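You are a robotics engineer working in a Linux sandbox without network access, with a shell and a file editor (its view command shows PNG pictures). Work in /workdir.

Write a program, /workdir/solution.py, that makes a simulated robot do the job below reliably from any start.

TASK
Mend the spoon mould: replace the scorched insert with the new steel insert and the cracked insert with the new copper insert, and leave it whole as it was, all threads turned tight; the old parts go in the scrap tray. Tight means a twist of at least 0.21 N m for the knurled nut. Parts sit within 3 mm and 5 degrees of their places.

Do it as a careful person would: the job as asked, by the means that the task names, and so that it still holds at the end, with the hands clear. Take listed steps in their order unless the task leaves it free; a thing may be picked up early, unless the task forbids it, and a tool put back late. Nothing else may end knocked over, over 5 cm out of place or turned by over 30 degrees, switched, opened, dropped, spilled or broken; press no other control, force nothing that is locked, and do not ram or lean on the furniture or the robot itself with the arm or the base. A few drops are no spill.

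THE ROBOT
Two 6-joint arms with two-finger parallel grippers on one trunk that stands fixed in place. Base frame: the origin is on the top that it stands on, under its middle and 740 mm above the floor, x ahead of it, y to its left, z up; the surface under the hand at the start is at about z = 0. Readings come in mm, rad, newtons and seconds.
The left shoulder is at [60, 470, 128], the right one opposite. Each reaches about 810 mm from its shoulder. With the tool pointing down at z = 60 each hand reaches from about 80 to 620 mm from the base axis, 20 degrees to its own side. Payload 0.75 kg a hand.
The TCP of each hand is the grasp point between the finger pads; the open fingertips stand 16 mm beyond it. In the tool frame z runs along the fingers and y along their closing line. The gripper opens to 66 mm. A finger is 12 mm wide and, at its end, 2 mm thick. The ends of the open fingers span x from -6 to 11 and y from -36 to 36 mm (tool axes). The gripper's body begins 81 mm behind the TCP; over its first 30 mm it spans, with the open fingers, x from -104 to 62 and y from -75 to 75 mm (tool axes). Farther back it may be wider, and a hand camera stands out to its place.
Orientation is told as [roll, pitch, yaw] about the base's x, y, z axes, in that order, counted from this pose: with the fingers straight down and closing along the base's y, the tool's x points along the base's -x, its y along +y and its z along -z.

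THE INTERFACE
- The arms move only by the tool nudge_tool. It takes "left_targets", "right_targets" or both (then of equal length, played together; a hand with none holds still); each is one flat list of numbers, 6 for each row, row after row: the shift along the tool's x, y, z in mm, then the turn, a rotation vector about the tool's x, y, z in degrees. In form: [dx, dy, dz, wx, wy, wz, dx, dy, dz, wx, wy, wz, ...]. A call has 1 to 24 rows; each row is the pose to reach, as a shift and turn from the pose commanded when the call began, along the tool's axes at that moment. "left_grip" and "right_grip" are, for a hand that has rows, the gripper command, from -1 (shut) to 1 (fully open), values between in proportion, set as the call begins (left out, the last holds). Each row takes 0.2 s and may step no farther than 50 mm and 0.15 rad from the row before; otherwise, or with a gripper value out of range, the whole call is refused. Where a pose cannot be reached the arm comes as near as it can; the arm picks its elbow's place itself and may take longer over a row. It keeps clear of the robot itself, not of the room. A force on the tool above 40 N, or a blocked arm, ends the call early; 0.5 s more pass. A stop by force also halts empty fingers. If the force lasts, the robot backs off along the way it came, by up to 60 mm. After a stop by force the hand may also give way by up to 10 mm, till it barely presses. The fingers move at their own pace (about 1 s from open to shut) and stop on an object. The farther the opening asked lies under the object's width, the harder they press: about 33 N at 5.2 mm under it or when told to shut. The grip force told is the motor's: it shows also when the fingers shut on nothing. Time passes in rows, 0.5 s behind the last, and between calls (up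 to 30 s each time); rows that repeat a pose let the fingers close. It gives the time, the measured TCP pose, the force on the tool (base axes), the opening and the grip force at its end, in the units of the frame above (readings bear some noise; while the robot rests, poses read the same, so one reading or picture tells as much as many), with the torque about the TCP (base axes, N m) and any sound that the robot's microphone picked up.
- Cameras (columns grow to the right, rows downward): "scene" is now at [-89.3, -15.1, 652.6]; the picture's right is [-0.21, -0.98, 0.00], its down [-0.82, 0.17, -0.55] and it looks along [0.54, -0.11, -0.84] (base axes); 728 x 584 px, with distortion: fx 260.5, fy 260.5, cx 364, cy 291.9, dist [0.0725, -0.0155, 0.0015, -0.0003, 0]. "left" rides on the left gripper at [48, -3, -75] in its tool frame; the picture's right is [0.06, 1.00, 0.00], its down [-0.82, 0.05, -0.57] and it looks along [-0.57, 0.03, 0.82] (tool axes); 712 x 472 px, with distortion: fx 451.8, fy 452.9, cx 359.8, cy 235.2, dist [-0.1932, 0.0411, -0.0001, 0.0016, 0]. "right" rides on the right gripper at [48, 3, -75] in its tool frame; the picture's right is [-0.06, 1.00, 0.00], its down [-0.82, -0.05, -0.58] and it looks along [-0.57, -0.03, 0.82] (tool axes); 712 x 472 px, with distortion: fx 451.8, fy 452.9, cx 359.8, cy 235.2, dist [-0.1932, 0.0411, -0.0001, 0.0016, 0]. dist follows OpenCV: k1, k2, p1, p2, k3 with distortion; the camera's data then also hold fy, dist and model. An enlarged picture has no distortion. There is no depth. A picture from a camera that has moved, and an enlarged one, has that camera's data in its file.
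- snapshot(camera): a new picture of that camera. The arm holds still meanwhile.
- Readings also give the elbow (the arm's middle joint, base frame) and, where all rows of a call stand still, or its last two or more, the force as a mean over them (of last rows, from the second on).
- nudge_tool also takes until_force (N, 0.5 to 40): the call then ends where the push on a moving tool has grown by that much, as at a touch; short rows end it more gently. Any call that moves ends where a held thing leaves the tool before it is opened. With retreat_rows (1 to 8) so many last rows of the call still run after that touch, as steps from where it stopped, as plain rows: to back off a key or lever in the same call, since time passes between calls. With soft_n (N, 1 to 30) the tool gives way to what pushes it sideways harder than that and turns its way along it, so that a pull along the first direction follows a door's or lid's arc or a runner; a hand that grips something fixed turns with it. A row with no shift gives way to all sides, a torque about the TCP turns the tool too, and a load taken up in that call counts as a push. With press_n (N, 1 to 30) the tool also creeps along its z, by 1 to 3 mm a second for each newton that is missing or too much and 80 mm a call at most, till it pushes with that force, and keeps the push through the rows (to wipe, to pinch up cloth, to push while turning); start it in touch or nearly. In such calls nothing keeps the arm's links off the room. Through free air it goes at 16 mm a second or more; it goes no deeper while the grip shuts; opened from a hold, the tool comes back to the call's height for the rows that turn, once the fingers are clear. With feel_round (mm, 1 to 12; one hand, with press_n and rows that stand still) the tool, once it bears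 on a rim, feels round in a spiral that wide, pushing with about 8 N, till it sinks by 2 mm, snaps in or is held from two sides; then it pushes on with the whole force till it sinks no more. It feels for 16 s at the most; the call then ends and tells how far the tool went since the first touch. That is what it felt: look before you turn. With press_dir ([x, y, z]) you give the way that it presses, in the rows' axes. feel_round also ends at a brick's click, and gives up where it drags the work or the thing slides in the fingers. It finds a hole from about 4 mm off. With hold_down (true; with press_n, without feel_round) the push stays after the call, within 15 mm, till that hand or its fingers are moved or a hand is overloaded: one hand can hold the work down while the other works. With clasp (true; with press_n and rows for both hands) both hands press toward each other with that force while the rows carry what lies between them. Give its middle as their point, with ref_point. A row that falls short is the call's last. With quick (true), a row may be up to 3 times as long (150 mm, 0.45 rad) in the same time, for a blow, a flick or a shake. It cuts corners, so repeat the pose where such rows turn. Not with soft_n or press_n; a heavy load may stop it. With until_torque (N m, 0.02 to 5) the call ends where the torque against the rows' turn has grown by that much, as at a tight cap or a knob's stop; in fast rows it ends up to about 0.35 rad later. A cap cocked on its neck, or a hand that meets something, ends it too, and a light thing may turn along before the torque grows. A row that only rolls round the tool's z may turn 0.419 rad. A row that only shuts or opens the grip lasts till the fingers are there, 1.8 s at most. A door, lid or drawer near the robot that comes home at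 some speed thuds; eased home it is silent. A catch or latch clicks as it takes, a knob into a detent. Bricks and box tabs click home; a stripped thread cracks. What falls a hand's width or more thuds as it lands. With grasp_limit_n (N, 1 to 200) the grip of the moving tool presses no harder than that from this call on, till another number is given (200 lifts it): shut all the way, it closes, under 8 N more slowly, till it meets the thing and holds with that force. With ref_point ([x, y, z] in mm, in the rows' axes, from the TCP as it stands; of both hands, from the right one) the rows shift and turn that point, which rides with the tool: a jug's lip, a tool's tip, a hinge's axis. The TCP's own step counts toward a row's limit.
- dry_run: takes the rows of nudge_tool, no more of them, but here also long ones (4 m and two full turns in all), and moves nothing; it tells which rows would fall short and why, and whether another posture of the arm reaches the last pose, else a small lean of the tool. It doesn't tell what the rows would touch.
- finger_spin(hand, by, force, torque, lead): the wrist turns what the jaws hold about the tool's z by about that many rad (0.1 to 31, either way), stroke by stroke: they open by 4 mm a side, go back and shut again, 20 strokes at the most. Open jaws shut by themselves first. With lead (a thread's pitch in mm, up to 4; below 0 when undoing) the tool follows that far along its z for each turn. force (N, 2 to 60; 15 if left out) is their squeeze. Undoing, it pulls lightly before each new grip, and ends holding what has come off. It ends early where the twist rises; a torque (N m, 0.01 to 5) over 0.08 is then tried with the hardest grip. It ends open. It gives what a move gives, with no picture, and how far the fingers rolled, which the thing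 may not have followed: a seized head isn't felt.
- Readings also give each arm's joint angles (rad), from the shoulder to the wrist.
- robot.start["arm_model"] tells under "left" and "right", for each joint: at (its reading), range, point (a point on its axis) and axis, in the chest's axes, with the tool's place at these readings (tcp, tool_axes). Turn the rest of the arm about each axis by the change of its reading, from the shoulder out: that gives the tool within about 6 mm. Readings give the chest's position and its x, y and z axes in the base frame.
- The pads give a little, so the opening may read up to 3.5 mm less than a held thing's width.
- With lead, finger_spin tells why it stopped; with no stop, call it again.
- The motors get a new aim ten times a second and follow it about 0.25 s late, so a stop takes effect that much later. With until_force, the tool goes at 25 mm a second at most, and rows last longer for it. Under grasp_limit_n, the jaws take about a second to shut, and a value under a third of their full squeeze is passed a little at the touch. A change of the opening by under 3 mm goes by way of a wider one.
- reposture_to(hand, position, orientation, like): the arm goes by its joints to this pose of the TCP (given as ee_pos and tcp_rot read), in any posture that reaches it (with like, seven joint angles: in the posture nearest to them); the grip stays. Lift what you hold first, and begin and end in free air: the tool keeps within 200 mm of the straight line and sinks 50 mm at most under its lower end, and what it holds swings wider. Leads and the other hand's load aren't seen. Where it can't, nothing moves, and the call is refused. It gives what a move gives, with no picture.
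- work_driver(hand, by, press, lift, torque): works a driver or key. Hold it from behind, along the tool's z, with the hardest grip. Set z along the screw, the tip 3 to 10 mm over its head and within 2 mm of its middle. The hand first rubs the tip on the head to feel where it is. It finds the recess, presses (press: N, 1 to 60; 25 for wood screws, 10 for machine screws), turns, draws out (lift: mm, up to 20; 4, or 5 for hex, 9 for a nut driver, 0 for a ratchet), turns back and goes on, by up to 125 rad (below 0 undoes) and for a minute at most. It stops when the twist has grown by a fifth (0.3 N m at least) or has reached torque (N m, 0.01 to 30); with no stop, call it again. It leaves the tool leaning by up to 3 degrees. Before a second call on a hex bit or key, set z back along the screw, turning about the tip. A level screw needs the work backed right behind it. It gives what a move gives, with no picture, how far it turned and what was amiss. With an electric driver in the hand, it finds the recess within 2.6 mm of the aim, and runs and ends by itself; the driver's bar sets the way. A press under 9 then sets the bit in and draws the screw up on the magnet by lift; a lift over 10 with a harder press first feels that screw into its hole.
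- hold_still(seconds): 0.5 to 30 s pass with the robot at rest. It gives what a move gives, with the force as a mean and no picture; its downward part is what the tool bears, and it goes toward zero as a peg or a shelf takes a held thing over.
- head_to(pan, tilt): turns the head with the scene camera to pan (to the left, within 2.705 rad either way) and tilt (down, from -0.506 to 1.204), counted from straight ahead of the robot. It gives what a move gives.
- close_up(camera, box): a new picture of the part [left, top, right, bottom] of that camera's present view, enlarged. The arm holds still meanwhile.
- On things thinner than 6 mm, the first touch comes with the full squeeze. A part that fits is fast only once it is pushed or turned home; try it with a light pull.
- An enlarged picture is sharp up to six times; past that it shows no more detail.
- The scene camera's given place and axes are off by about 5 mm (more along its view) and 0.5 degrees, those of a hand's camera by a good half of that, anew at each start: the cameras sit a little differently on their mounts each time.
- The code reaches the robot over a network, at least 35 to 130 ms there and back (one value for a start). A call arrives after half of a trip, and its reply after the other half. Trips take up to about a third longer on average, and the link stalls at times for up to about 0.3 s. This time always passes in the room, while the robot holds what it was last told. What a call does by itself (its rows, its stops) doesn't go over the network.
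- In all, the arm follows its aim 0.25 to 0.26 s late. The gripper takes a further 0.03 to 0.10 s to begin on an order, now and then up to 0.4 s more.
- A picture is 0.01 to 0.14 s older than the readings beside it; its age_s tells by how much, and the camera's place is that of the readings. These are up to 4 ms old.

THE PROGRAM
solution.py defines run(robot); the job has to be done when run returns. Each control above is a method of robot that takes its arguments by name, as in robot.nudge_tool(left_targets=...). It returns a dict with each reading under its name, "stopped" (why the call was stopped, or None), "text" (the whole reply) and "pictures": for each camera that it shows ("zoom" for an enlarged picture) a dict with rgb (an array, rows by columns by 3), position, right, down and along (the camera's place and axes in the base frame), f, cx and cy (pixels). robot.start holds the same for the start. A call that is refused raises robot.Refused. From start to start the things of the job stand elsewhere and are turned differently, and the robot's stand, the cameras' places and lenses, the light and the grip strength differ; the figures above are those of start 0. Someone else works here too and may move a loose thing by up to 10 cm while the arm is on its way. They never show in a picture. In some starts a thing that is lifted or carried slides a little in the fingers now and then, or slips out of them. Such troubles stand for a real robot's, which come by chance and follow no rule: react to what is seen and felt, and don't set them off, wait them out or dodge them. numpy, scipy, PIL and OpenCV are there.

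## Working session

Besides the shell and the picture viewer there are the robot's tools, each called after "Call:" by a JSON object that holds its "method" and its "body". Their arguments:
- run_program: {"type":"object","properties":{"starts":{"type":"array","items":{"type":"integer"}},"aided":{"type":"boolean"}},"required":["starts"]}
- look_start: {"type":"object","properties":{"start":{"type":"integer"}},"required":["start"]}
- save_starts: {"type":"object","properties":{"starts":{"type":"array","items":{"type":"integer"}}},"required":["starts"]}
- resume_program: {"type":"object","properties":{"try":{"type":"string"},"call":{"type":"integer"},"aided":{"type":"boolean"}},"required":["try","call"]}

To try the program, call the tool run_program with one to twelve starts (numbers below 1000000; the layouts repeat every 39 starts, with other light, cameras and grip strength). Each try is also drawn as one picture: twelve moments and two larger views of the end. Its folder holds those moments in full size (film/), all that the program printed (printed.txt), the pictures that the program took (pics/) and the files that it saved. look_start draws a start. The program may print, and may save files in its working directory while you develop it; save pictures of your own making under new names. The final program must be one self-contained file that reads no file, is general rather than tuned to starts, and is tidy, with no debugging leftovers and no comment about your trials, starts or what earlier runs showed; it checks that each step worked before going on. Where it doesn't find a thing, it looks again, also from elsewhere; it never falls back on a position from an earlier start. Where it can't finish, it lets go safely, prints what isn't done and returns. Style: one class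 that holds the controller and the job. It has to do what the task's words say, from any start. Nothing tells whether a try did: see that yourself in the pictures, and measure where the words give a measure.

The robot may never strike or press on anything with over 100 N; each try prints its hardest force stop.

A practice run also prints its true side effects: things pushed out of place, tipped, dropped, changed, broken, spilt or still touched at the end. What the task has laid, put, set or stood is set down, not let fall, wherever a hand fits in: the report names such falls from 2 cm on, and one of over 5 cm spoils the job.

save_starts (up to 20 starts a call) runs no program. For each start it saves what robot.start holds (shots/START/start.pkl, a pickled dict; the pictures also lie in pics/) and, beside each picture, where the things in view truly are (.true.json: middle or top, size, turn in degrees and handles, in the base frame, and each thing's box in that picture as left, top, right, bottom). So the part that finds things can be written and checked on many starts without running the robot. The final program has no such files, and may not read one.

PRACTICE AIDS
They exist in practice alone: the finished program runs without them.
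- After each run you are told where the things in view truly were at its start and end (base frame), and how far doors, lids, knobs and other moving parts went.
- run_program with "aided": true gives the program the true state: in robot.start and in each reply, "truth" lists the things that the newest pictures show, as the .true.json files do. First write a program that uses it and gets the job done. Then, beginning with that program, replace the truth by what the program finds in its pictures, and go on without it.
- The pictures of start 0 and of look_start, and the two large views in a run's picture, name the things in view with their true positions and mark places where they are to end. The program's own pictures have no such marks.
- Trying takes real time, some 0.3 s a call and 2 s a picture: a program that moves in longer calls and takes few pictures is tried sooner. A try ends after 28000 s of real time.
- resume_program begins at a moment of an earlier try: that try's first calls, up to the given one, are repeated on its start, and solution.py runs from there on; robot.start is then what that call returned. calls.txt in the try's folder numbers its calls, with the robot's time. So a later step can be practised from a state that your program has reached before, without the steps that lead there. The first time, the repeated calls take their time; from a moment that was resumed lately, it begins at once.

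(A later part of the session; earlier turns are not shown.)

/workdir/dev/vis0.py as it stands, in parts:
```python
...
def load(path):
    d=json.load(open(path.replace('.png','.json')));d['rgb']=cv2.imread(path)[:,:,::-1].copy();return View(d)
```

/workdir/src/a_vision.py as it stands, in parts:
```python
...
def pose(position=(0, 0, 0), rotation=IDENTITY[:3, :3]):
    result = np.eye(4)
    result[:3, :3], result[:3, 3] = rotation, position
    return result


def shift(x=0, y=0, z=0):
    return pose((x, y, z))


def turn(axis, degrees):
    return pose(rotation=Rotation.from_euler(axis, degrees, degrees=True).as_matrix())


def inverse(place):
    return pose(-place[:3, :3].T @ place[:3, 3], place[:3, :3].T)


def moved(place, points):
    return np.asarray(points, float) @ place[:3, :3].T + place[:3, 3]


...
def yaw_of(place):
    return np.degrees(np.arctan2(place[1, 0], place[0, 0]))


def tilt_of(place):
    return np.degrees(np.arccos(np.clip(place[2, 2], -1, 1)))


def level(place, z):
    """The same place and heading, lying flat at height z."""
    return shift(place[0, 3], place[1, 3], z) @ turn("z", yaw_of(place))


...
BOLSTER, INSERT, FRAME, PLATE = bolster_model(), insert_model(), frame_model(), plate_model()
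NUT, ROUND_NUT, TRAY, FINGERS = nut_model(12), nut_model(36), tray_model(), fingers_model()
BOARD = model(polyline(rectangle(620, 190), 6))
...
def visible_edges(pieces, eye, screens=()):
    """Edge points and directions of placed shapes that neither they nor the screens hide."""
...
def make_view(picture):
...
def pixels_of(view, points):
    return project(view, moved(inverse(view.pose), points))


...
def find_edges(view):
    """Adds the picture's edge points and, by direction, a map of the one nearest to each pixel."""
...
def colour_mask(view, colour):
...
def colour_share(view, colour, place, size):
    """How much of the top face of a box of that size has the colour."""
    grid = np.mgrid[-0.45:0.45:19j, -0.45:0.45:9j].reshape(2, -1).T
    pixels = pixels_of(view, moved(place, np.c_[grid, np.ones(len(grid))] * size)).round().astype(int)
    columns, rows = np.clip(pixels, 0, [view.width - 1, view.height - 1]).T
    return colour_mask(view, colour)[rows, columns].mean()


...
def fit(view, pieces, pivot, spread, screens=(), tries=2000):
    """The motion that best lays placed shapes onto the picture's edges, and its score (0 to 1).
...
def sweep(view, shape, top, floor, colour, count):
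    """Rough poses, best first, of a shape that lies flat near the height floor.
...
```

View /workdir/dev/m.png

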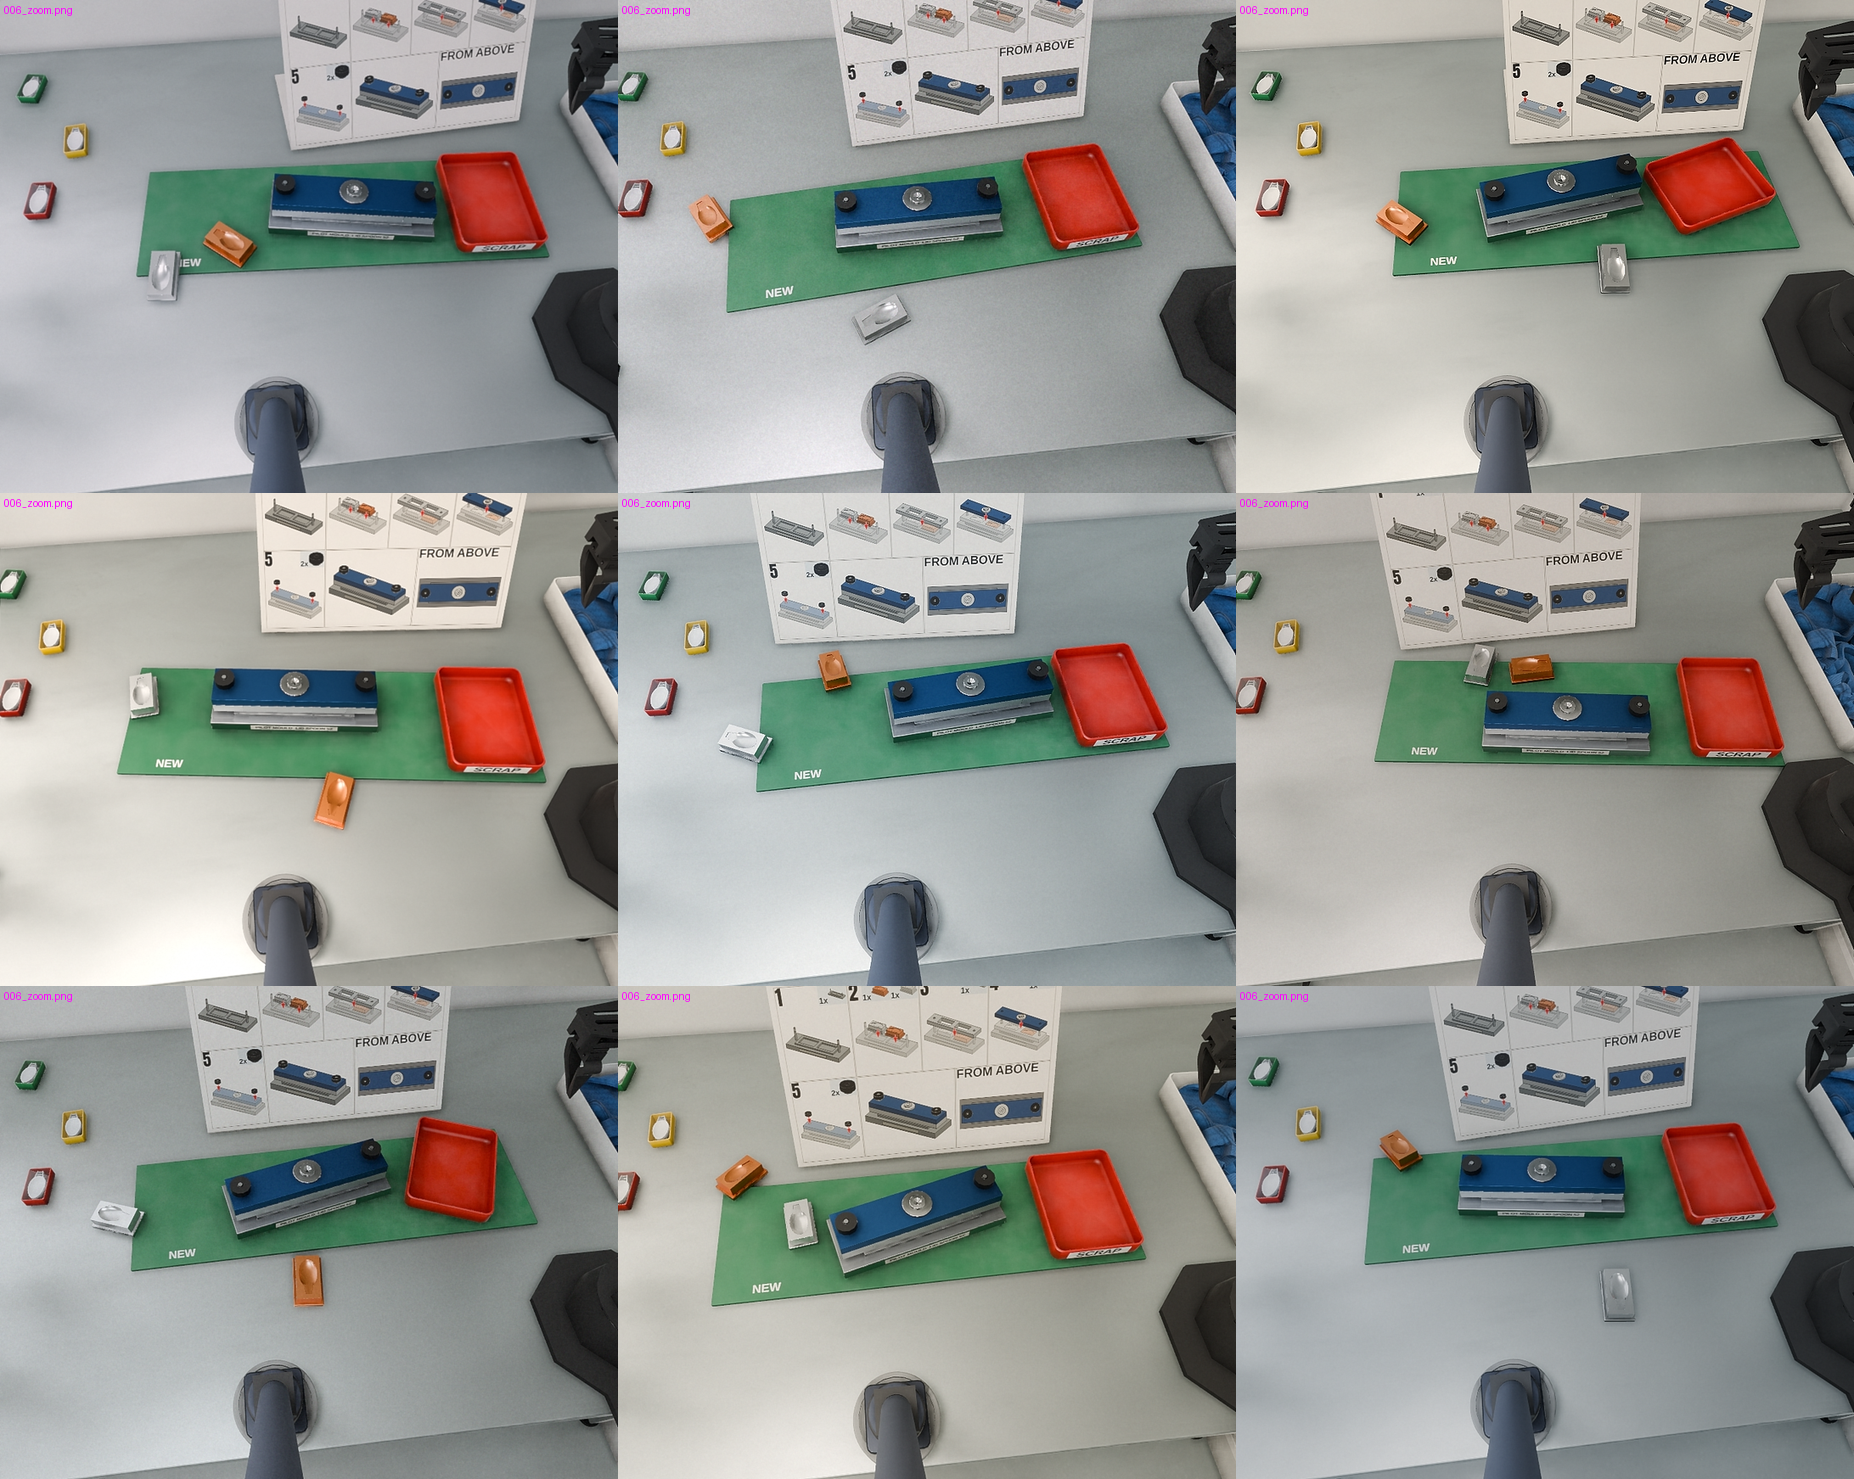

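```bash
cd /workdir && cat > dev/lib.py <<'E'
import sys,pickle,json,glob,time,os
exec(''.join(open(f).read() for f in sorted(glob.glob('/workdir/src/[abc]_*.py'))))
np.set_printoptions(suppress=True,precision=1,linewidth=220)
def loadpic(path):
    d=json.load(open(path.replace('.png','.json')));d['rgb']=cv2.imread(path)[:,:,::-1].copy();return make_view(d)
def pic(run,n): return loadpic(glob.glob(f'/workdir/runs/{run}/pics/{n:03d}_*.png')[0])
def draw(view,pieces,screens=(),img=None,col=(255,0,255),k=1):
    if img is None: img=cv2.resize(np.ascontiguousarray(view.rgb[:,:,::-1]),None,fx=k,fy=k,interpolation=cv2.INTER_CUBIC)
    P,_=visible_edges(pieces,view.pose[:3,3],screens)
    for u,v in (pixels_of(view,P)+.5)*k-.5:
        if 0<=u<img.shape[1]-1 and 0<=v<img.shape[0]-1: img[int(round(v)),int(round(u))]=col
    return img
def sheet(ims,cols=3,scale=1,out='/workdir/dev/m.png'):
    h=max(i.shape[0] for i in ims);w=max(i.shape[1] for i in ims);S=np.zeros((h*((len(ims)+cols-1)//cols),w*cols,3),np.uint8)
    for n,i in enumerate(ims): S[n//cols*h:n//cols*h+i.shape[0],n%cols*w:n%cols*w+i.shape[1]]=i
    cv2.imwrite(out,cv2.resize(S,None,fx=scale,fy=scale,interpolation=cv2.INTER_AREA) if scale!=1 else S)
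def label(img,t): cv2.putText(img,str(t),(5,18),0,.55,(0,0,0),3);cv2.putText(img,str(t),(5,18),0,.55,(0,255,255),1);return img
def truepose(t): return shift(*t['centre'][:2],t['centre'][2]-t['size'][2]/2)@turn('z',t['yaw'])
def err(a,b,sym=360): return np.r_[a[:3,3]-b[:3,3],(yaw_of(a)-yaw_of(b)+sym/2)%sym-sym/2]
def runs(prefix): return sorted((os.path.basename(r) for r in glob.glob(f'/workdir/runs/{prefix}_*')),key=lambda r:int(r.split('start')[1]))
def assembled(M): return [(BOLSTER,M),(FRAME,M@shift(z=29)),(PLATE,M@shift(z=45)),(ROUND_NUT,M@shift(102,0,61)),(ROUND_NUT,M@shift(-102,0,61))]
E
cat > dev/t2.py <<'E'
from lib import *
for run in runs('014'):
    d=pickle.load(open(f'/workdir/runs/{run}/log.pkl','rb'));T=d['truth'];R={r['tag']:r for r in d['rec']}
    t0=time.time();v=find_edges(pic(run,R['overview']['n']));t1=time.time()
    print(run,len(v.edges),f'edges {t1-t0:.2f}s')
    for name,shape,top,floor,col,sym in(('sprue plate',PLATE,16,51,'blue',180),('scrap tray',TRAY,30,6,'red',180),('service board',BOARD,6,0,'green',180),('copper insert',INSERT,23,3,'orange',360),('steel insert',INSERT,23,3,'grey',360)):
        if name not in T: continue
        t0=time.time();C=sweep(v,shape,top,floor,col,8 if shape is INSERT else 2);t1=time.time();P=truepose(T[name]);S=[]
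        for c in C:
            m,s=fit(v,[(shape,c)],c,(3,3,2,4,4,4) if shape is INSERT else (3,3,2,.5,.5,2),tries=300);S.append((s,m@c))
        e=[np.linalg.norm(err(c,P)[:2]) for c in C];k=int(np.argmin(e))
        print(f'  {name:14s} {t1-t0:.1f}s {time.time()-t1:.1f}s rank {k} sweep',err(C[k],P,sym),'fit',err(S[k][1],P,sym),' '.join(('*' if i==k else '')+f'{s:.2f}' for i,(s,_) in enumerate(S)))
E
cd dev && python3 t2.py
```

```text
014_start1 22479 edges 0.16s
  sprue plate    0.1s 0.1s rank 0 sweep [-2.6  0.8  0.5  1.5] fit [-0.5  1.2 -0.3  0.2] *0.66 0.38
  scrap tray     0.1s 0.1s rank 0 sweep [-3.9 12.8  0.   0.1] fit [-3.6  7.4  1.1  0.2] *0.70 0.65
  service board  0.0s 0.1s rank 0 sweep [-6.6 -3.6  0.   0.1] fit [-5.4 -1.3  1.8  0.2] *0.87 0.65
  copper insert  0.2s 0.1s rank 0 sweep [ 0.9  1.9 -2.5  1.1] fit [ 1.   1.6 -2.4  0.5] *0.74 0.57 0.38 0.37
  steel insert   0.6s 0.2s rank 5 sweep [-1.8  2.7 -2.5  3.1] fit [-0.2  1.9 -2.1  1.4] 0.22 0.50 0.49 0.33 0.52 *0.56 0.56 0.43
014_start2 21344 edges 0.15s
  sprue plate    0.1s 0.1s rank 0 sweep [ 6.5 -9.9  0.5  0.7] fit [  6.4 -10.7   0.6  -0.2] *0.74 0.35
  scrap tray     0.1s 0.1s rank 0 sweep [ 1.4 -1.2  0.  -0. ] fit [  3.  -10.5   1.9   0.5] *0.75 0.71
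  service board  0.0s 0.1s rank 0 sweep [-0.4 -9.6  0.  -0. ] fit [  1.6 -11.8   2.7   0.1] *0.83 0.67
  copper insert  0.2s 0.1s rank 0 sweep [  9.3 -10.7  -0.5  -1.2] fit [  7.  -11.1  -1.1  -0.6] *0.72 0.46 0.45 0.55 0.38
  steel insert   0.6s 0.2s rank 0 sweep [  2.  -11.3   3.5   0.7] fit [  3.3 -10.5   3.3   0.4] *0.70 0.51 0.42 0.22 0.18 0.54 0.40 0.45
014_start3 24756 edges 0.12s
  sprue plate    0.1s 0.1s rank 0 sweep [ 0.2  6.   0.5 -0.5] fit [ 0.5  7.3 -0.1 -1.1] *0.85 0.39
  scrap tray     0.1s 0.1s rank 0 sweep [-2.3  6.6  0.   0. ] fit [-1.3  8.9 -1.8  0.1] *0.71 0.49
  service board  0.0s 0.1s rank 0 sweep [-1.8  5.8  0.   0.4] fit [-2.   7.1 -1.6 -0.2] *0.82 0.69
  copper insert  0.2s 0.1s rank 0 sweep [ 4.9  9.1 -2.5 -1.9] fit [ 5.1  7.9 -2.6 -1.1] *0.72 0.58 0.23
  steel insert   0.7s 0.2s rank 0 sweep [-1.4  8.3 -1.5  2.1] fit [ 0.2  8.4 -1.2  1.4] *0.70 0.45 0.56 0.24 0.56 0.33 0.58 0.40
014_start4 24290 edges 0.13s
  sprue plate    0.1s 0.1s rank 0 sweep [-4.1 -8.8  0.5 -0.5] fit [-4.4 -8.9  0.3  0.1] *0.71 0.39
  scrap tray     0.1s 0.1s rank 0 sweep [-5.4 -2.8  0.  -0.5] fit [ -5.  -10.9   1.3  -0.3] *0.81 0.77
  service board  0.0s 0.1s rank 0 sweep [-7.4 -5.1  0.  -0.5] fit [-7.4 -2.5  1.4  0.1] *0.77 0.66
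  copper insert  0.3s 0.1s rank 0 sweep [-6.  -7.1 -0.5 -4.8] fit [-5.6 -9.   0.1 -0.2] *0.78 0.55 0.49 0.39 0.32 0.37 0.36
  steel insert   0.6s 0.2s rank 1 sweep [-3.5 -4.3 -2.5  1.8] fit [-2.9 -6.  -2.2  0.4] 0.55 *0.73 0.51 0.28 0.48 0.43 0.49 0.43
014_start5 22065 edges 0.12s
  sprue plate    0.1s 0.1s rank 0 sweep [-4.9  2.7  0.5 -1. ] fit [-4.   1.2  0.  -0.1] *0.75 0.47
  scrap tray     0.1s 0.1s rank 0 sweep [-6.2 11.2  0.   0.7] fit [-6.1  5.8  1.4  0.1] *0.75 0.67
  service board  0.0s 0.1s rank 0 sweep [-5.2  1.3  0.   0.7] fit [-7.7 -2.6  1.3 -0. ] *0.83 0.67
  copper insert  0.2s 0.0s rank 0 sweep [ 81.  233.5  -2.5  -4.2] fit [ 82.9 230.8  -2.6  -4.4] *0.61
  steel insert   0.6s 0.2s rank 0 sweep [-5.9  1.4 -1.5  1.5] fit [-5.4  0.2 -1.5  1.8] *0.62 0.22 0.53 0.52 0.37 0.58 0.50 0.19
014_start7 24127 edges 0.13s
  sprue plate    0.1s 0.1s rank 0 sweep [3.5 7.6 0.5 0.5] fit [ 5.4  6.8 -0.7  0.4] *0.66 0.34
  scrap tray     0.1s 0.1s rank 0 sweep [2.1 6.5 0.  1.8] fit [ 3.8  9.6 -1.5  0.6] *0.67 0.59
  service board  0.0s 0.1s rank 0 sweep [ 3.4  2.5  0.  -0.5] fit [ 2.9  0.2 -1.4  0.5] *0.75 0.63
  copper insert  0.2s 0.1s rank 2 sweep [  5.    3.3  -2.5 176.6] fit [  4.8   3.7  -2.8 179.1] 0.45 0.50 *0.65 0.39 0.29 0.45
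  steel insert   0.6s 0.2s rank 0 sweep [ 4.   3.  -2.5 -0.2] fit [ 3.2  4.1 -2.8  1. ] *0.63 0.34 0.25 0.29 0.48 0.52 0.31 0.31
014_start8 21634 edges 0.12s
  sprue plate    0.1s 0.1s rank 0 sweep [3.4 5.5 0.5 0.1] fit [ 3.5  5.4 -0.2  0.3] *0.84 0.54
  scrap tray     0.1s 0.1s rank 1 sweep [ 7.5  4.7  0.  -2.5] fit [ 7.6  4.7 -1.  -1.4] 0.72 *0.81
  service board  0.0s 0.1s rank 0 sweep [-1.   5.2  0.   0.7] fit [ 1.2  4.3 -0.6  0.6] *0.90 0.69
  copper insert  0.2s 0.1s rank 0 sweep [3.9 7.3 3.5 0.3] fit [ 5.2  3.8  3.8 -0.4] *0.71 0.59 0.46
  steel insert   0.7s 0.2s rank 1 sweep [ 1.1  9.6 -0.5  4.2] fit [ 1.6  6.4 -0.9  2.5] 0.40 *0.60 0.21 0.30 0.52 0.29 0.56 0.29
014_start9 21692 edges 0.14s
  sprue plate    0.1s 0.1s rank 0 sweep [3.8 6.1 0.5 0.2] fit [ 5.2  5.  -0.6  0.6] *0.67 0.40
  scrap tray     0.1s 0.1s rank 0 sweep [4.1 3.3 0.  0.4] fit [ 4.8  4.  -0.7  0.3] *0.64 0.55
  service board  0.0s 0.1s rank 0 sweep [4.  4.1 0.  0.4] fit [ 3.2  0.1 -1.7  0.1] *0.83 0.65
  copper insert  0.2s 0.1s rank 0 sweep [ 1.7  3.4 -2.5  0.1] fit [ 1.3  2.  -3.   1.1] *0.67 0.55 0.38
  steel insert   0.6s 0.2s rank 2 sweep [  87.1 -154.4   -0.5   20. ] fit [  85.9 -154.4   -0.9   19.6] 0.45 0.22 *0.52 0.43 0.50 0.28 0.48 0.29
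014_start10 22800 edges 0.14s
  sprue plate    0.1s 0.1s rank 0 sweep [ 4.4 11.5  0.5  0.8] fit [ 3.  11.4  1.3  0.6] *0.73 0.32
  scrap tray     0.1s 0.1s rank 0 sweep [ 1.8 18.4  0.  -0.2] fit [ 0.7 13.   1.3 -0.9] *0.75 0.73
  service board  0.0s 0.1s rank 0 sweep [ 0.7 17.3  0.  -0.2] fit [-1.4 15.6 -1.6 -0.2] *0.87 0.64
  copper insert  0.2s 0.1s rank 0 sweep [ 4.2 13.4 -2.5  1.4] fit [ 3.9 13.8 -2.3 -0.1] *0.74 0.59 0.42 0.45
  steel insert   0.6s 0.2s rank 0 sweep [-0.4 10.6 -2.5  0.7] fit [-0.2 11.7 -1.9  0. ] *0.70 0.59 0.37 0.56 0.43 0.25 0.45 0.51
014_start13 22910 edges 0.12s
  sprue plate    0.1s 0.1s rank 0 sweep [11.6  5.   0.5 -1.5] fit [11.4  4.2  0.1 -1.3] *0.70 0.40
  scrap tray     0.1s 0.1s rank 0 sweep [5.  1.4 0.  0.4] fit [ 6.5  3.3 -1.5 -0.5] *0.75 0.65
  service board  0.0s 0.1s rank 0 sweep [ 9.8 10.2  0.  -1.9] fit [ 7.9  6.6  1.7 -1.1] *0.76 0.61
  copper insert  0.2s 0.1s rank 2 sweep [ -1.5   0.3  -2.5 177.9] fit [  7.6   1.1   0.5 175.8] 0.71 0.58 *0.57
  steel insert   0.6s 0.2s rank 5 sweep [13.1 10.6 -2.5  1.9] fit [15.8  8.4 -2.2  1.1] 0.45 0.32 0.54 0.23 0.57 *0.70 0.49 0.45
014_start17 24261 edges 0.12s
  sprue plate    0.1s 0.1s rank 0 sweep [-7.2 -2.4  0.5  0.4] fit [-8.  -1.6  1.8  0.1] *0.85 0.55
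  scrap tray     0.1s 0.1s rank 0 sweep [-12.   -9.2   0.    0.7] fit [-9.6 -6.8 -0.8  0.3] *0.82 0.73
  service board  0.0s 0.1s rank 0 sweep [-10.1   2.1   0.   -1.6] fit [-10.9   2.1  -0.4  -0.1] *0.80 0.62
  copper insert  0.5s 0.2s rank 1 sweep [-2.8  5.8 -1.5 -3.2] fit [-3.8  3.2 -2.2 -2. ] 0.57 *0.62 0.53 0.36 0.31 0.30 0.41 0.34
  steel insert   0.7s 0.2s rank 4 sweep [-5.5  3.1 -2.5 -1.2] fit [-4.7  2.4 -2.1 -0.3] 0.57 0.39 0.45 0.51 *0.69 0.18 0.27 0.40
014_start19 23615 edges 0.14s
  sprue plate    0.1s 0.1s rank 0 sweep [10.3  1.5  0.5 -0.5] fit [9.  2.5 0.9 0. ] *0.74 0.48
  scrap tray     0.1s 0.1s rank 1 sweep [-5.5 -8.2  0.   1.7] fit [-2.8 -4.8 -1.6  0.1] 0.77 *0.79
  service board  0.0s 0.1s rank 0 sweep [ 5.3  4.6  0.  -0.6] fit [ 4.8  4.  -0.1  0.1] *0.78 0.65
  copper insert  0.2s 0.1s rank 2 sweep [-8.   0.6 -2.5 -1.2] fit [-1.4 -0.5 -0.3 -0.2] 0.69 0.56 *0.53 0.42
  steel insert   0.7s 0.2s rank 0 sweep [ 4.5 -0.4  3.5  2.3] fit [ 5.8 -1.7  3.6  0.9] *0.70 0.54 0.49 0.24 0.53 0.38 0.50 0.55
```

```bash
cd /workdir/dev && cat > t3.py <<'E'
from lib import *
ims=[]
for run,name,col in (('014_start5','copper insert','orange'),('014_start9','steel insert','grey'),('014_start13','copper insert','orange'),('014_start1','steel insert','grey')):
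    d=pickle.load(open(f'/workdir/runs/{run}/log.pkl','rb'));T=d['truth'];R={r['tag']:r for r in d['rec']}
    v=find_edges(pic(run,R['overview']['n']));img=np.ascontiguousarray(v.rgb[:,:,::-1]).copy()
    if col=='orange': img[colour_mask(v,col)]=(0,255,255)
    else:
        for u,w in v.edges: img[int(round(w)),int(round(u))]=(0,0,0)
    for c in sweep(v,INSERT,23,3,col,8): draw(v,[(INSERT,c)],img=img)
    ims.append(img)
sheet(ims,2,1.3)
E
python3 t3.py
```

```text
(no output)
```

View /workdir/dev/m.png

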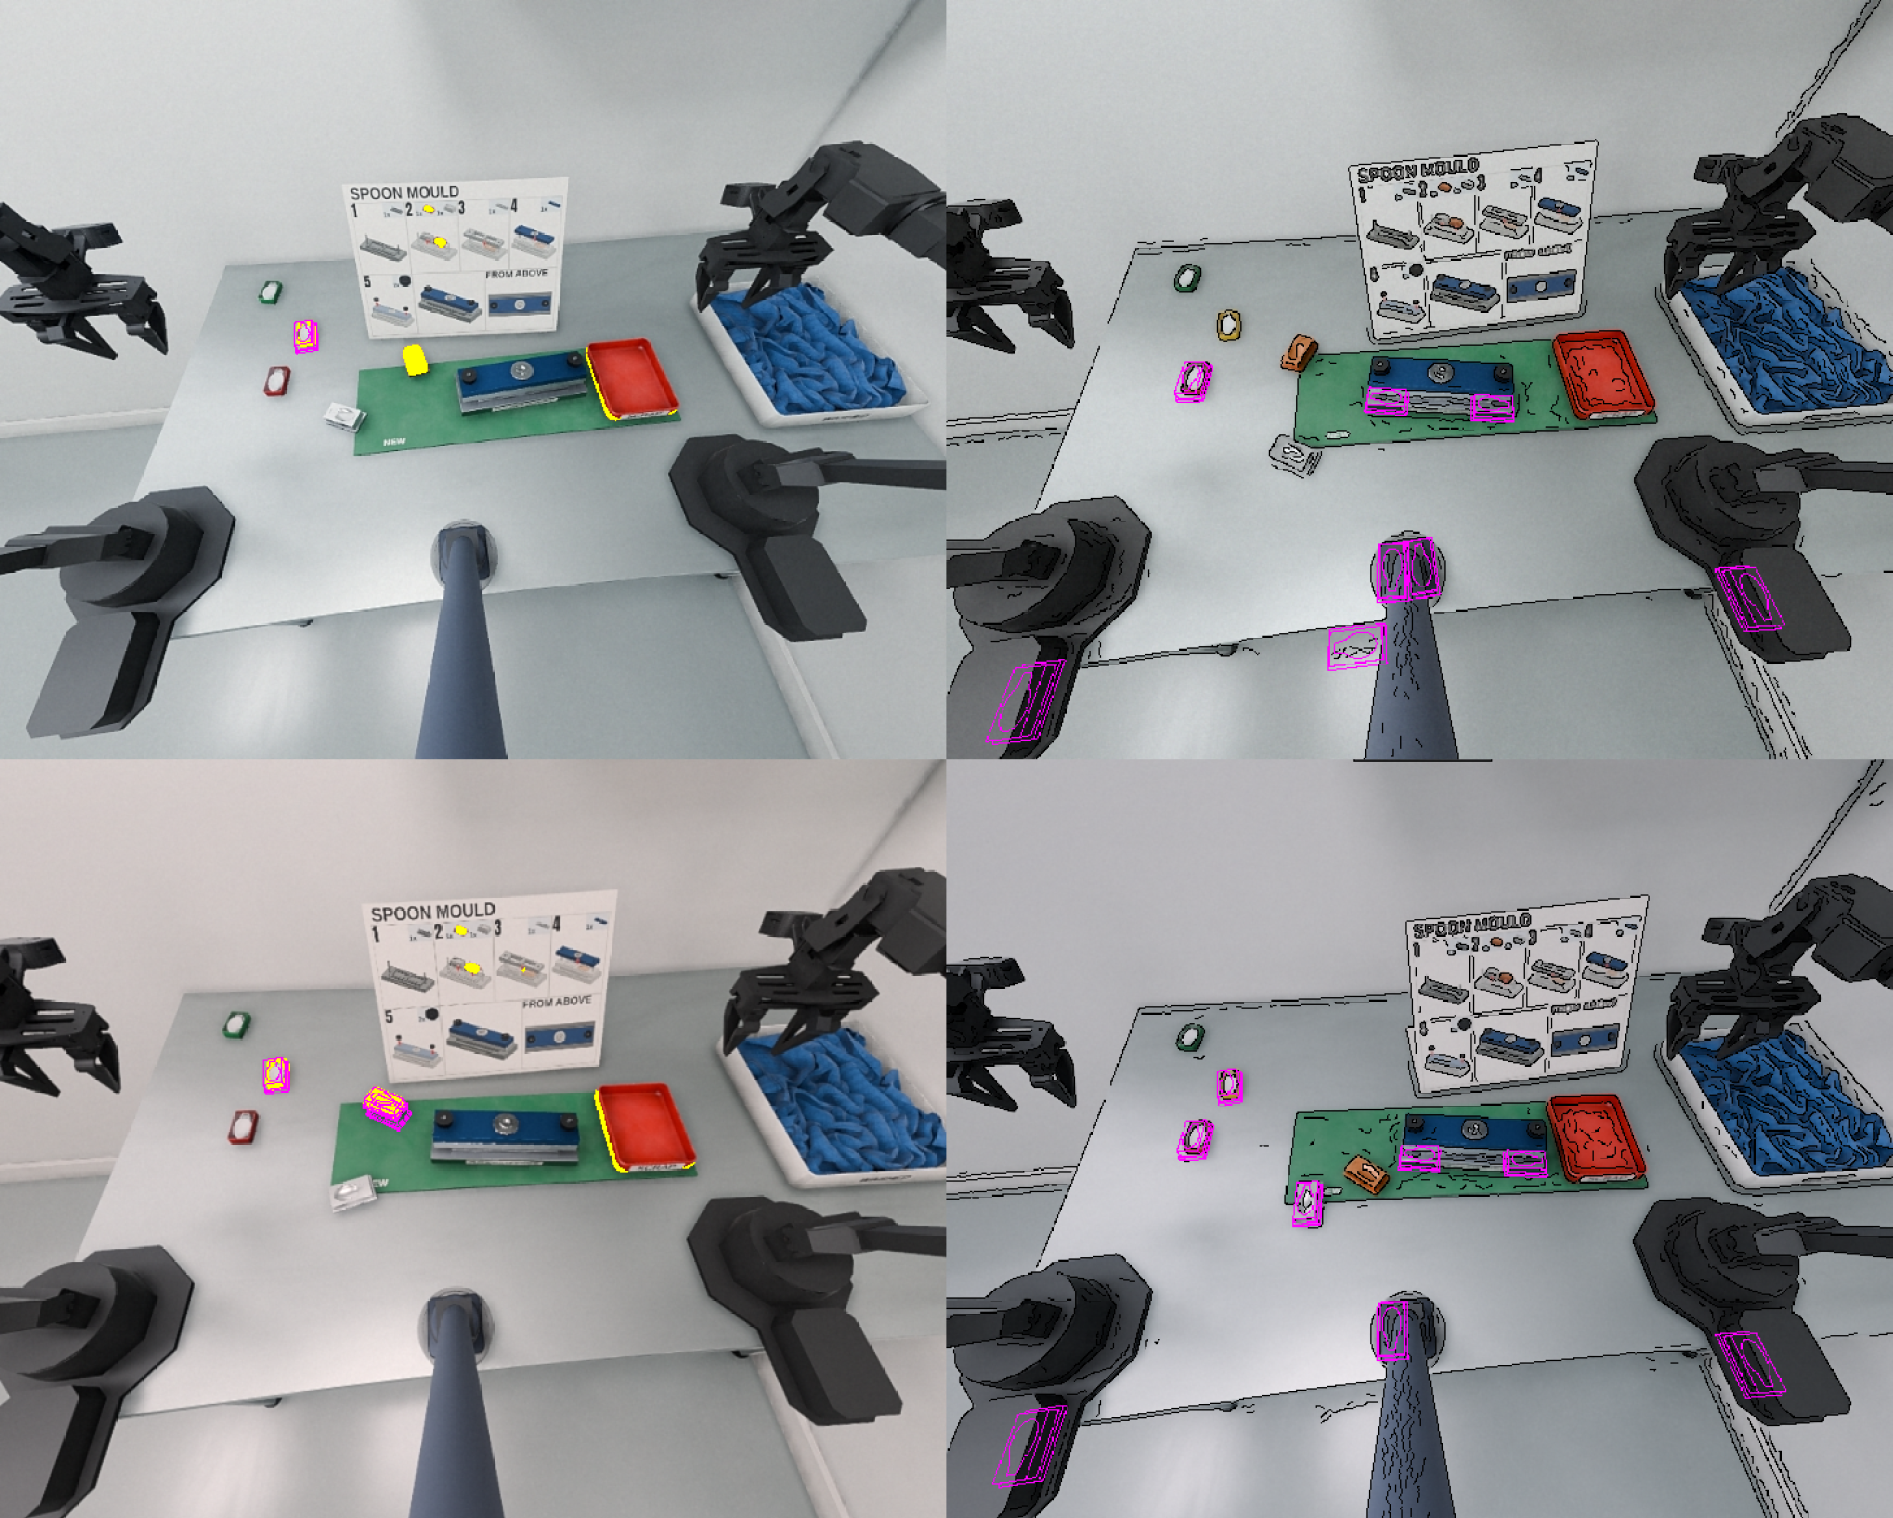

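```bash
cd /workdir && head -12 runs/014_start5/calls.txt; ls runs/014_start5/pics/*.png | xargs -n1 basename | tr '\n' ' '; python3 - <<'E'
import pickle
d=pickle.load(open('/workdir/runs/014_start5/log.pkl','rb'));print([(r['tag'],r['n']) for r in d['rec']]);print([l[0] for l in d['log']])
E
```

```text
1 2.6 s nudge_tool
2 4.9 s nudge_tool
3 6.1 s head_to
4 6.1 s snapshot
5 6.2 s close_up
6 6.4 s close_up
7 6.6 s close_up
8 6.8 s close_up
9 7.0 s close_up
10 7.2 s close_up
11 11.7 s nudge_tool
12 11.8 s snapshot
000_left.png 000_right.png 000_scene.png 005_scene.png 006_zoom.png 007_zoom.png 008_zoom.png 009_zoom.png 010_zoom.png 011_zoom.png 014_right.png 022_right.png 026_right.png 028_right.png 034_left.png 040_left.png [('overview', 5), ('tileL', 6), ('tileR', 7), ('mould', 8), ('steel insert', 9), ('copper insert', 10), ('nut-1', 12), ('nutnear-1', 19), ('nut1', 22), ('nutnear1', 24), ('hand steel insert', 28), ('hand copper insert', 32)]
['nudge_tool', 'nudge_tool', 'head_to', 'snapshot', 'close_up', 'close_up', 'close_up', 'close_up', 'close_up', 'close_up', 'nudge_tool', 'snapshot', 'nudge_tool', 'nudge_tool', 'nudge_tool', 'nudge_tool', 'nudge_tool', 'nudge_tool', 'snapshot', 'nudge_tool', 'nudge_tool', 'snapshot', 'nudge_tool', 'snapshot', 'nudge_tool', 'nudge_tool', 'nudge_tool', 'snapshot', 'nudge_tool', 'nudge_tool', 'nudge_tool', 'snapshot', 'nudge_tool']
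```

```bash
cd /workdir/dev && cat >> lib.py <<'E'
def files(run): return [f for f in sorted(glob.glob(f'/workdir/runs/{run}/pics/*.png'),key=lambda f:int(os.path.basename(f).split('_')[0])) if not os.path.basename(f).startswith('000_')]
def collected(run):
    d=pickle.load(open(f'/workdir/runs/{run}/log.pkl','rb'));F=files(run)[1:]
    for r,f in zip(d['rec'],F): r['file']=f
    return d['truth'],{r['tag']:r for r in d['rec']}
E
cat > t2.py <<'E'
from lib import *
for run in runs('014'):
    T,R=collected(run);v=find_edges(loadpic(R['overview']['file']));print(run,len(v.edges))
    for name,shape,top,floor,col,sym in(('sprue plate',PLATE,16,51,'blue',180),('scrap tray',TRAY,30,6,'red',180),('service board',BOARD,6,0,'green',180),('copper insert',INSERT,23,3,'orange',360),('steel insert',INSERT,23,3,'grey',360)):
        if name not in T: continue
        C=sweep(v,shape,top,floor,col,8 if shape is INSERT else 2);P=truepose(T[name]);S=[]
        for c in C:
            m,s=fit(v,[(shape,c)],c,(3,3,2,4,4,4) if shape is INSERT else (3,3,2,.5,.5,2),tries=300);S.append((s,m@c))
        if shape is PLATE: off=S[0][1][:3,3]-P[:3,3]
        P[:3,3]+=off
        e=[np.linalg.norm(err(c,P)[:2]) for _,c in S];k=int(np.argmin(e))
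        if shape is INSERT or np.abs(err(S[0][1],P,sym)).max()>6: print(f'  {name:14s} fit',err(S[k][1],P,sym),' '.join(('*' if i==k else '')+f'{s:.2f}' for i,(s,_) in enumerate(S)))
E
python3 t2.py
```

```text
014_start1 22744
  copper insert  fit [ 1.9  0.2 -1.7  0.6] *0.79 0.55 0.44 0.31 0.36
  steel insert   fit [ 1.8 -0.3 -1.2  0.4] 0.55 *0.75 0.52 0.49 0.50 0.50 0.46 0.50
014_start2 20593
  copper insert  fit [ 1.  -0.5 -1.4 -0.2] 0.56 *0.80 0.56 0.28 0.39 0.22 0.18 0.15
  steel insert   fit [-2.3  0.6  2.3  0.2] *0.73 0.55 0.57 0.45 0.33 0.31 0.40 0.43
014_start3 24902
  copper insert  fit [ 4.1  1.1 -1.4 -0.8] *0.78 0.64 0.35 0.41 0.28 0.53 0.40 0.37
  steel insert   fit [-0.2  2.4  0.1 -1.4] *0.82 0.64 0.52 0.35 0.39 0.38 0.38 0.37
014_start4 23973
  copper insert  fit [ 0.4 -0.1 -0.9  0.3] *0.87 0.54 0.53 0.37 0.28 0.23 0.32 0.51
  steel insert   fit [ 1.8  2.2 -2.8  0.4] *0.76 0.54 0.53 0.49 0.53 0.44 0.33 0.48
014_start5 23035
  copper insert  fit [ 6.8  0.3 -1.8  0.7] 0.58 0.70 0.35 *0.68 0.23 0.21
  steel insert   fit [-1.6 -3.6 -0.3  0.2] *0.83 0.59 0.50 0.40 0.38 0.38 0.37 0.32
014_start7 24857
  copper insert  fit [ 0.  -3.2 -2.2 -1.6] 0.58 *0.77 0.51 0.39 0.39 0.43 0.41 0.30
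  steel insert   fit [-1.3 -2.8 -1.6  0.2] *0.66 0.58 0.51 0.31 0.43 0.40 0.45 0.42
014_start8 22021
  copper insert  fit [-0.7 -1.8  3.5 -0.1] *0.79 0.63 0.18 0.41 0.41 0.37 0.31 0.62
  steel insert   fit [-1.8 -1.3  0.1  0.7] 0.64 *0.81 0.47 0.30 0.51 0.30 0.43 0.42
014_start9 21748
  copper insert  fit [-0.8 -2.2 -2.6  0.9] 0.60 *0.68 0.32 0.34 0.36
  steel insert   fit [-1.1 -4.5 -0.2  3.2] 0.61 0.49 *0.57 0.35 0.47 0.49 0.40 0.43
014_start10 24177
  copper insert  fit [ 1.8  2.8 -3.4 -0.3] *0.76 0.60 0.48 0.33
  steel insert   fit [-0.8 -0.2 -2.5 -0.5] 0.57 0.59 *0.82 0.52 0.43 0.48 0.33 0.46
014_start13 22992
  copper insert  fit [ 7.5  2.3 -2.7  0.1] *0.77 0.66 0.32 0.46 0.37
  steel insert   fit [ 5.6  3.8 -2.3  0.3] 0.53 0.66 *0.75 0.37 0.49 0.48 0.48 0.44
014_start17 25076
  copper insert  fit [ 4.7  4.3 -4.7 -1.7] 0.60 *0.75 0.35 0.39 0.49 0.42 0.35 0.38
  steel insert   fit [ 3.7  3.3 -4.4 -0.3] *0.80 0.59 0.36 0.37 0.35 0.42 0.36 0.35
014_start19 23608
  scrap tray     fit [ 4.9 -6.7 -0.5  0. ] *0.74 0.60
  copper insert  fit [ 2.2  3.2 -4.5  0.3] 0.66 *0.78 0.53 0.37 0.21
  steel insert   fit [-2.8 -2.7  2.6  0.8] 0.66 0.53 *0.70 0.48 0.53 0.46 0.53 0.47
```

```bash
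cd /workdir/dev && cat > t4.py <<'E'
from lib import *
ims=[]
def hsv(v,place,size):
    grid=np.mgrid[-.45:.45:19j,-.45:.45:9j].reshape(2,-1).T;px=pixels_of(v,moved(place,np.c_[grid,np.ones(len(grid))]*size)).round().astype(int)
    c,r=np.clip(px,0,[v.width-1,v.height-1]).T;H=cv2.cvtColor(cv2.blur(v.rgb,(3,3)),cv2.COLOR_RGB2HSV)[r,c]
    return np.percentile(H,[10,50,90],axis=0).astype(int).T.tolist()
for run in runs('014'):
    T,R=collected(run);v=find_edges(loadpic(R['mould']['file']));M=level(truepose(T['mould bolster']),6)
    c=sweep(v,PLATE,16,51,'blue',1)[0];c=c@shift(z=-45)
    if yaw_of(c)>0: c=c@turn('z',180)
    m,s=fit(v,assembled(c),c@shift(z=50),(3,3,4,.5,.5,1.5));M2=m@c;fix=level(M2,6)@inverse(M2);off=level(M2,6)@inverse(M)
    print(run,f'mould {s:.2f}',err(M2,M),'tilt',round(tilt_of(M2),2))
    if len(ims)<3: ims.append(label(draw(v,assembled(M2)),f'{s:.2f}'))
    for name,col in(('steel insert','grey'),('copper insert','orange')):
        w=find_edges(loadpic(R[name]['file']));w.pose=fix@w.pose;P=off@truepose(T[name]);S=[]
        for a in(0,180):
            c=level(P,3)@turn('z',a+2)@shift(2,-2);m,s=fit(w,[(INSERT,c)],c@shift(z=12),(3,3,2,5,5,3));S.append((s,m@c))
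        print(f'   {name:14s} {S[0][0]:.2f} {S[1][0]:.2f}',err(S[0][1],P),'tilt',round(tilt_of(S[0][1])),T[name]['tilt'],round(colour_share(w,col,S[0][1],(64,34,23)),2),hsv(w,S[0][1],(64,34,23)))
        if name[0]=='s':
            u=pixels_of(w,S[0][1][:3,3]).astype(int);im=draw(w,[(INSERT,S[0][1])],k=3);ims.append(label(im[max(0,u[1]*3-330):u[1]*3+250,max(0,u[0]*3-360):u[0]*3+360].copy(),run))
    o=find_edges(loadpic(R['overview']['file']));o.pose=fix@o.pose
    print('     cases',[(n[:3],hsv(o,off@truepose(T[n]),(62,36,19))[0],round(colour_share(o,'grey',off@truepose(T[n]),(62,36,19)),2)) for n in T if 'case' in n and n[0]!='g'])
sheet(ims[:12],4,.7)
E
python3 t4.py
```

```text
014_start1 mould 0.81 [ 0.6  0.4 -4.1 -0.2] tilt 0.31
   steel insert   0.78 0.67 [-0.3  0.3 -0.9  0.2] tilt 9 9 1.0 [[111, 120, 130], [6, 7, 10], [165, 180, 214]]
   copper insert  0.92 0.79 [-0.6  0.3 -0.8  0.6] tilt 1 0 0.97 [[10, 12, 12], [104, 149, 187], [156, 187, 212]]
     cases [('red', [130, 154, 178], np.float64(0.8)), ('yel', [16, 21, 135], np.float64(0.57))]
014_start2 mould 0.79 [  5.  -11.2   0.9  -0.3] tilt 0.17
   steel insert   0.84 0.75 [-2.3 -0.4  3.7  0.4] tilt 1 0 1.0 [[0, 120, 140], [0, 3, 5], [162, 179, 201]]
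   copper insert  0.82 0.69 [-1.2 -0.8  0.2 -0.1] tilt 5 6 1.0 [[10, 10, 12], [96, 106, 167], [185, 222, 226]]
     cases [('red', [1, 135, 179], np.float64(0.73)), ('yel', [17, 21, 135], np.float64(0.52))]
014_start3 mould 0.84 [ 2.4  6.4 -4.7 -1. ] tilt 0.21
   steel insert   0.83 0.72 [ 1.8 -0.6 -0.5  0.5] tilt 7 7 1.0 [[19, 24, 27], [14, 16, 18], [135, 142, 194]]
   copper insert  0.90 0.78 [-0.7  1.8 -1.6  0.3] tilt 1 0 0.99 [[11, 12, 12], [117, 137, 186], [188, 225, 236]]
     cases [('red', [3, 8, 17], np.float64(0.7)), ('yel', [17, 20, 22], np.float64(0.5))]
014_start4 mould 0.85 [-6.9 -9.4  2.1 -0.1] tilt 0.33
   steel insert   0.83 0.71 [ 0.6  1.3 -0.4  0.2] tilt 1 0 1.0 [[16, 18, 19], [14, 15, 17], [187, 219, 237]]
   copper insert  0.85 0.69 [ 0.7  0.5 -0.7  0.3] tilt 5 5 0.97 [[12, 12, 13], [138, 177, 203], [197, 218, 247]]
     cases [('red', [5, 8, 16], np.float64(0.67)), ('yel', [15, 19, 20], np.float64(0.49))]
014_start5 mould 0.83 [-2.  -0.8 -5.4 -0.3] tilt 0.26
   steel insert   0.83 0.72 [-2.1 -0.8 -1.8  0.7] tilt 6 6 1.0 [[90, 100, 120], [1, 2, 8], [191, 230, 232]]
   copper insert  0.85 0.74 [-2.6  0.4 -2.6  0.9] tilt 8 8 1.0 [[11, 12, 13], [151, 160, 177], [176, 190, 197]]
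     cases [('red', [90, 120, 177], np.float64(0.87)), ('yel', [21, 23, 103], np.float64(0.58))]
014_start7 mould 0.62 [ 6.2  2.5 -3.   0.3] tilt 0.27
   steel insert   0.72 0.62 [ 0.9 -0.4 -4.6 -0. ] tilt 1 0 1.0 [[16, 19, 23], [15, 19, 23], [135, 153, 166]]
   copper insert  0.75 0.66 [ 1.1 -0.7 -3.9 -1. ] tilt 1 0 0.98 [[12, 13, 14], [180, 221, 229], [135, 147, 177]]
     cases [('red', [6, 10, 16], np.float64(0.67)), ('yel', [13, 20, 26], np.float64(0.67))]
014_start8 mould 0.80 [ 3.5  4.6 -2.4  0.2] tilt 0.1
   steel insert   0.74 0.63 [ 0.6  0.1 -1.6  0.3] tilt 5 6 1.0 [[98, 103, 110], [5, 7, 8], [170, 217, 220]]
   copper insert  0.80 0.67 [ 0.  -0.6  1.5 -0.3] tilt 1 0 0.98 [[11, 13, 13], [115, 171, 204], [155, 172, 205]]
     cases [('red', [0, 102, 158], np.float64(0.73)), ('yel', [21, 22, 105], np.float64(0.52))]
014_start9 mould 0.66 [ 6.5  3.4 -4.2  0.5] tilt 0.11
   steel insert   0.80 0.72 [ 3.5 -3.3 -1.7 -0.5] tilt 12 12 1.0 [[90, 98, 103], [6, 8, 10], [163, 175, 212]]
   copper insert  0.81 0.69 [ 1.3 -2.  -4.   0.2] tilt 1 0 1.0 [[11, 12, 13], [129, 146, 181], [167, 190, 200]]
     cases [('red', [0, 100, 170], np.float64(0.88)), ('yel', [21, 32, 103], np.float64(0.65))]
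014_start10 mould 0.80 [-0.  10.6  2.2  0.5] tilt 0.19
   steel insert   0.82 0.72 [ 0.5  1.8  0.2 -0.5] tilt 10 10 1.0 [[30, 45, 70], [3, 4, 7], [151, 164, 186]]
   copper insert  0.92 0.80 [ 1.1  2.3  1.3 -0.8] tilt 1 0 0.99 [[12, 12, 13], [147, 167, 192], [161, 181, 196]]
     cases [('red', [0, 20, 176], np.float64(0.68)), ('yel', [20, 22, 25], np.float64(0.53))]
014_start13 mould 0.84 [ 9.6  4.   0.5 -1. ] tilt 0.29
   steel insert   0.81 0.71 [ 2.4  1.9 -0.7  1.2] tilt 13 12 1.0 [[0, 0, 174], [8, 10, 12], [184, 210, 230]]
   copper insert  0.91 0.78 [ 2.8  3.1 -0.3  1.1] tilt 2 0 0.98 [[10, 12, 12], [129, 166, 188], [184, 200, 223]]
     cases [('red', [0, 2, 178], np.float64(0.62)), ('yel', [0, 17, 21], np.float64(0.53))]
014_start17 mould 0.84 [-11.9  -2.3   7.    0.1] tilt 0.08
   steel insert   0.81 0.70 [ 1.   1.5 -0.3 -0.3] tilt 1 0 1.0 [[18, 20, 23], [14, 15, 21], [168, 197, 206]]
   copper insert  0.88 0.75 [ 1.2  1.7 -0.9 -0.4] tilt 6 6 0.99 [[11, 13, 13], [152, 167, 194], [177, 196, 206]]
     cases [('red', [5, 15, 19], np.float64(0.71)), ('yel', [18, 20, 21], np.float64(0.51))]
014_start19 mould 0.82 [4.8 2.2 4.8 0.1] tilt 0.21
   steel insert   0.87 0.76 [-0.3 -1.6  0.8  0.8] tilt 2 0 1.0 [[94, 99, 103], [10, 13, 16], [130, 145, 173]]
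   copper insert  0.85 0.72 [-0.8  1.8 -0.9  0.4] tilt 7 8 0.99 [[11, 12, 13], [139, 157, 175], [149, 161, 171]]
     cases [('red', [105, 120, 179], np.float64(0.81)), ('yel', [21, 23, 107], np.float64(0.55))]
```

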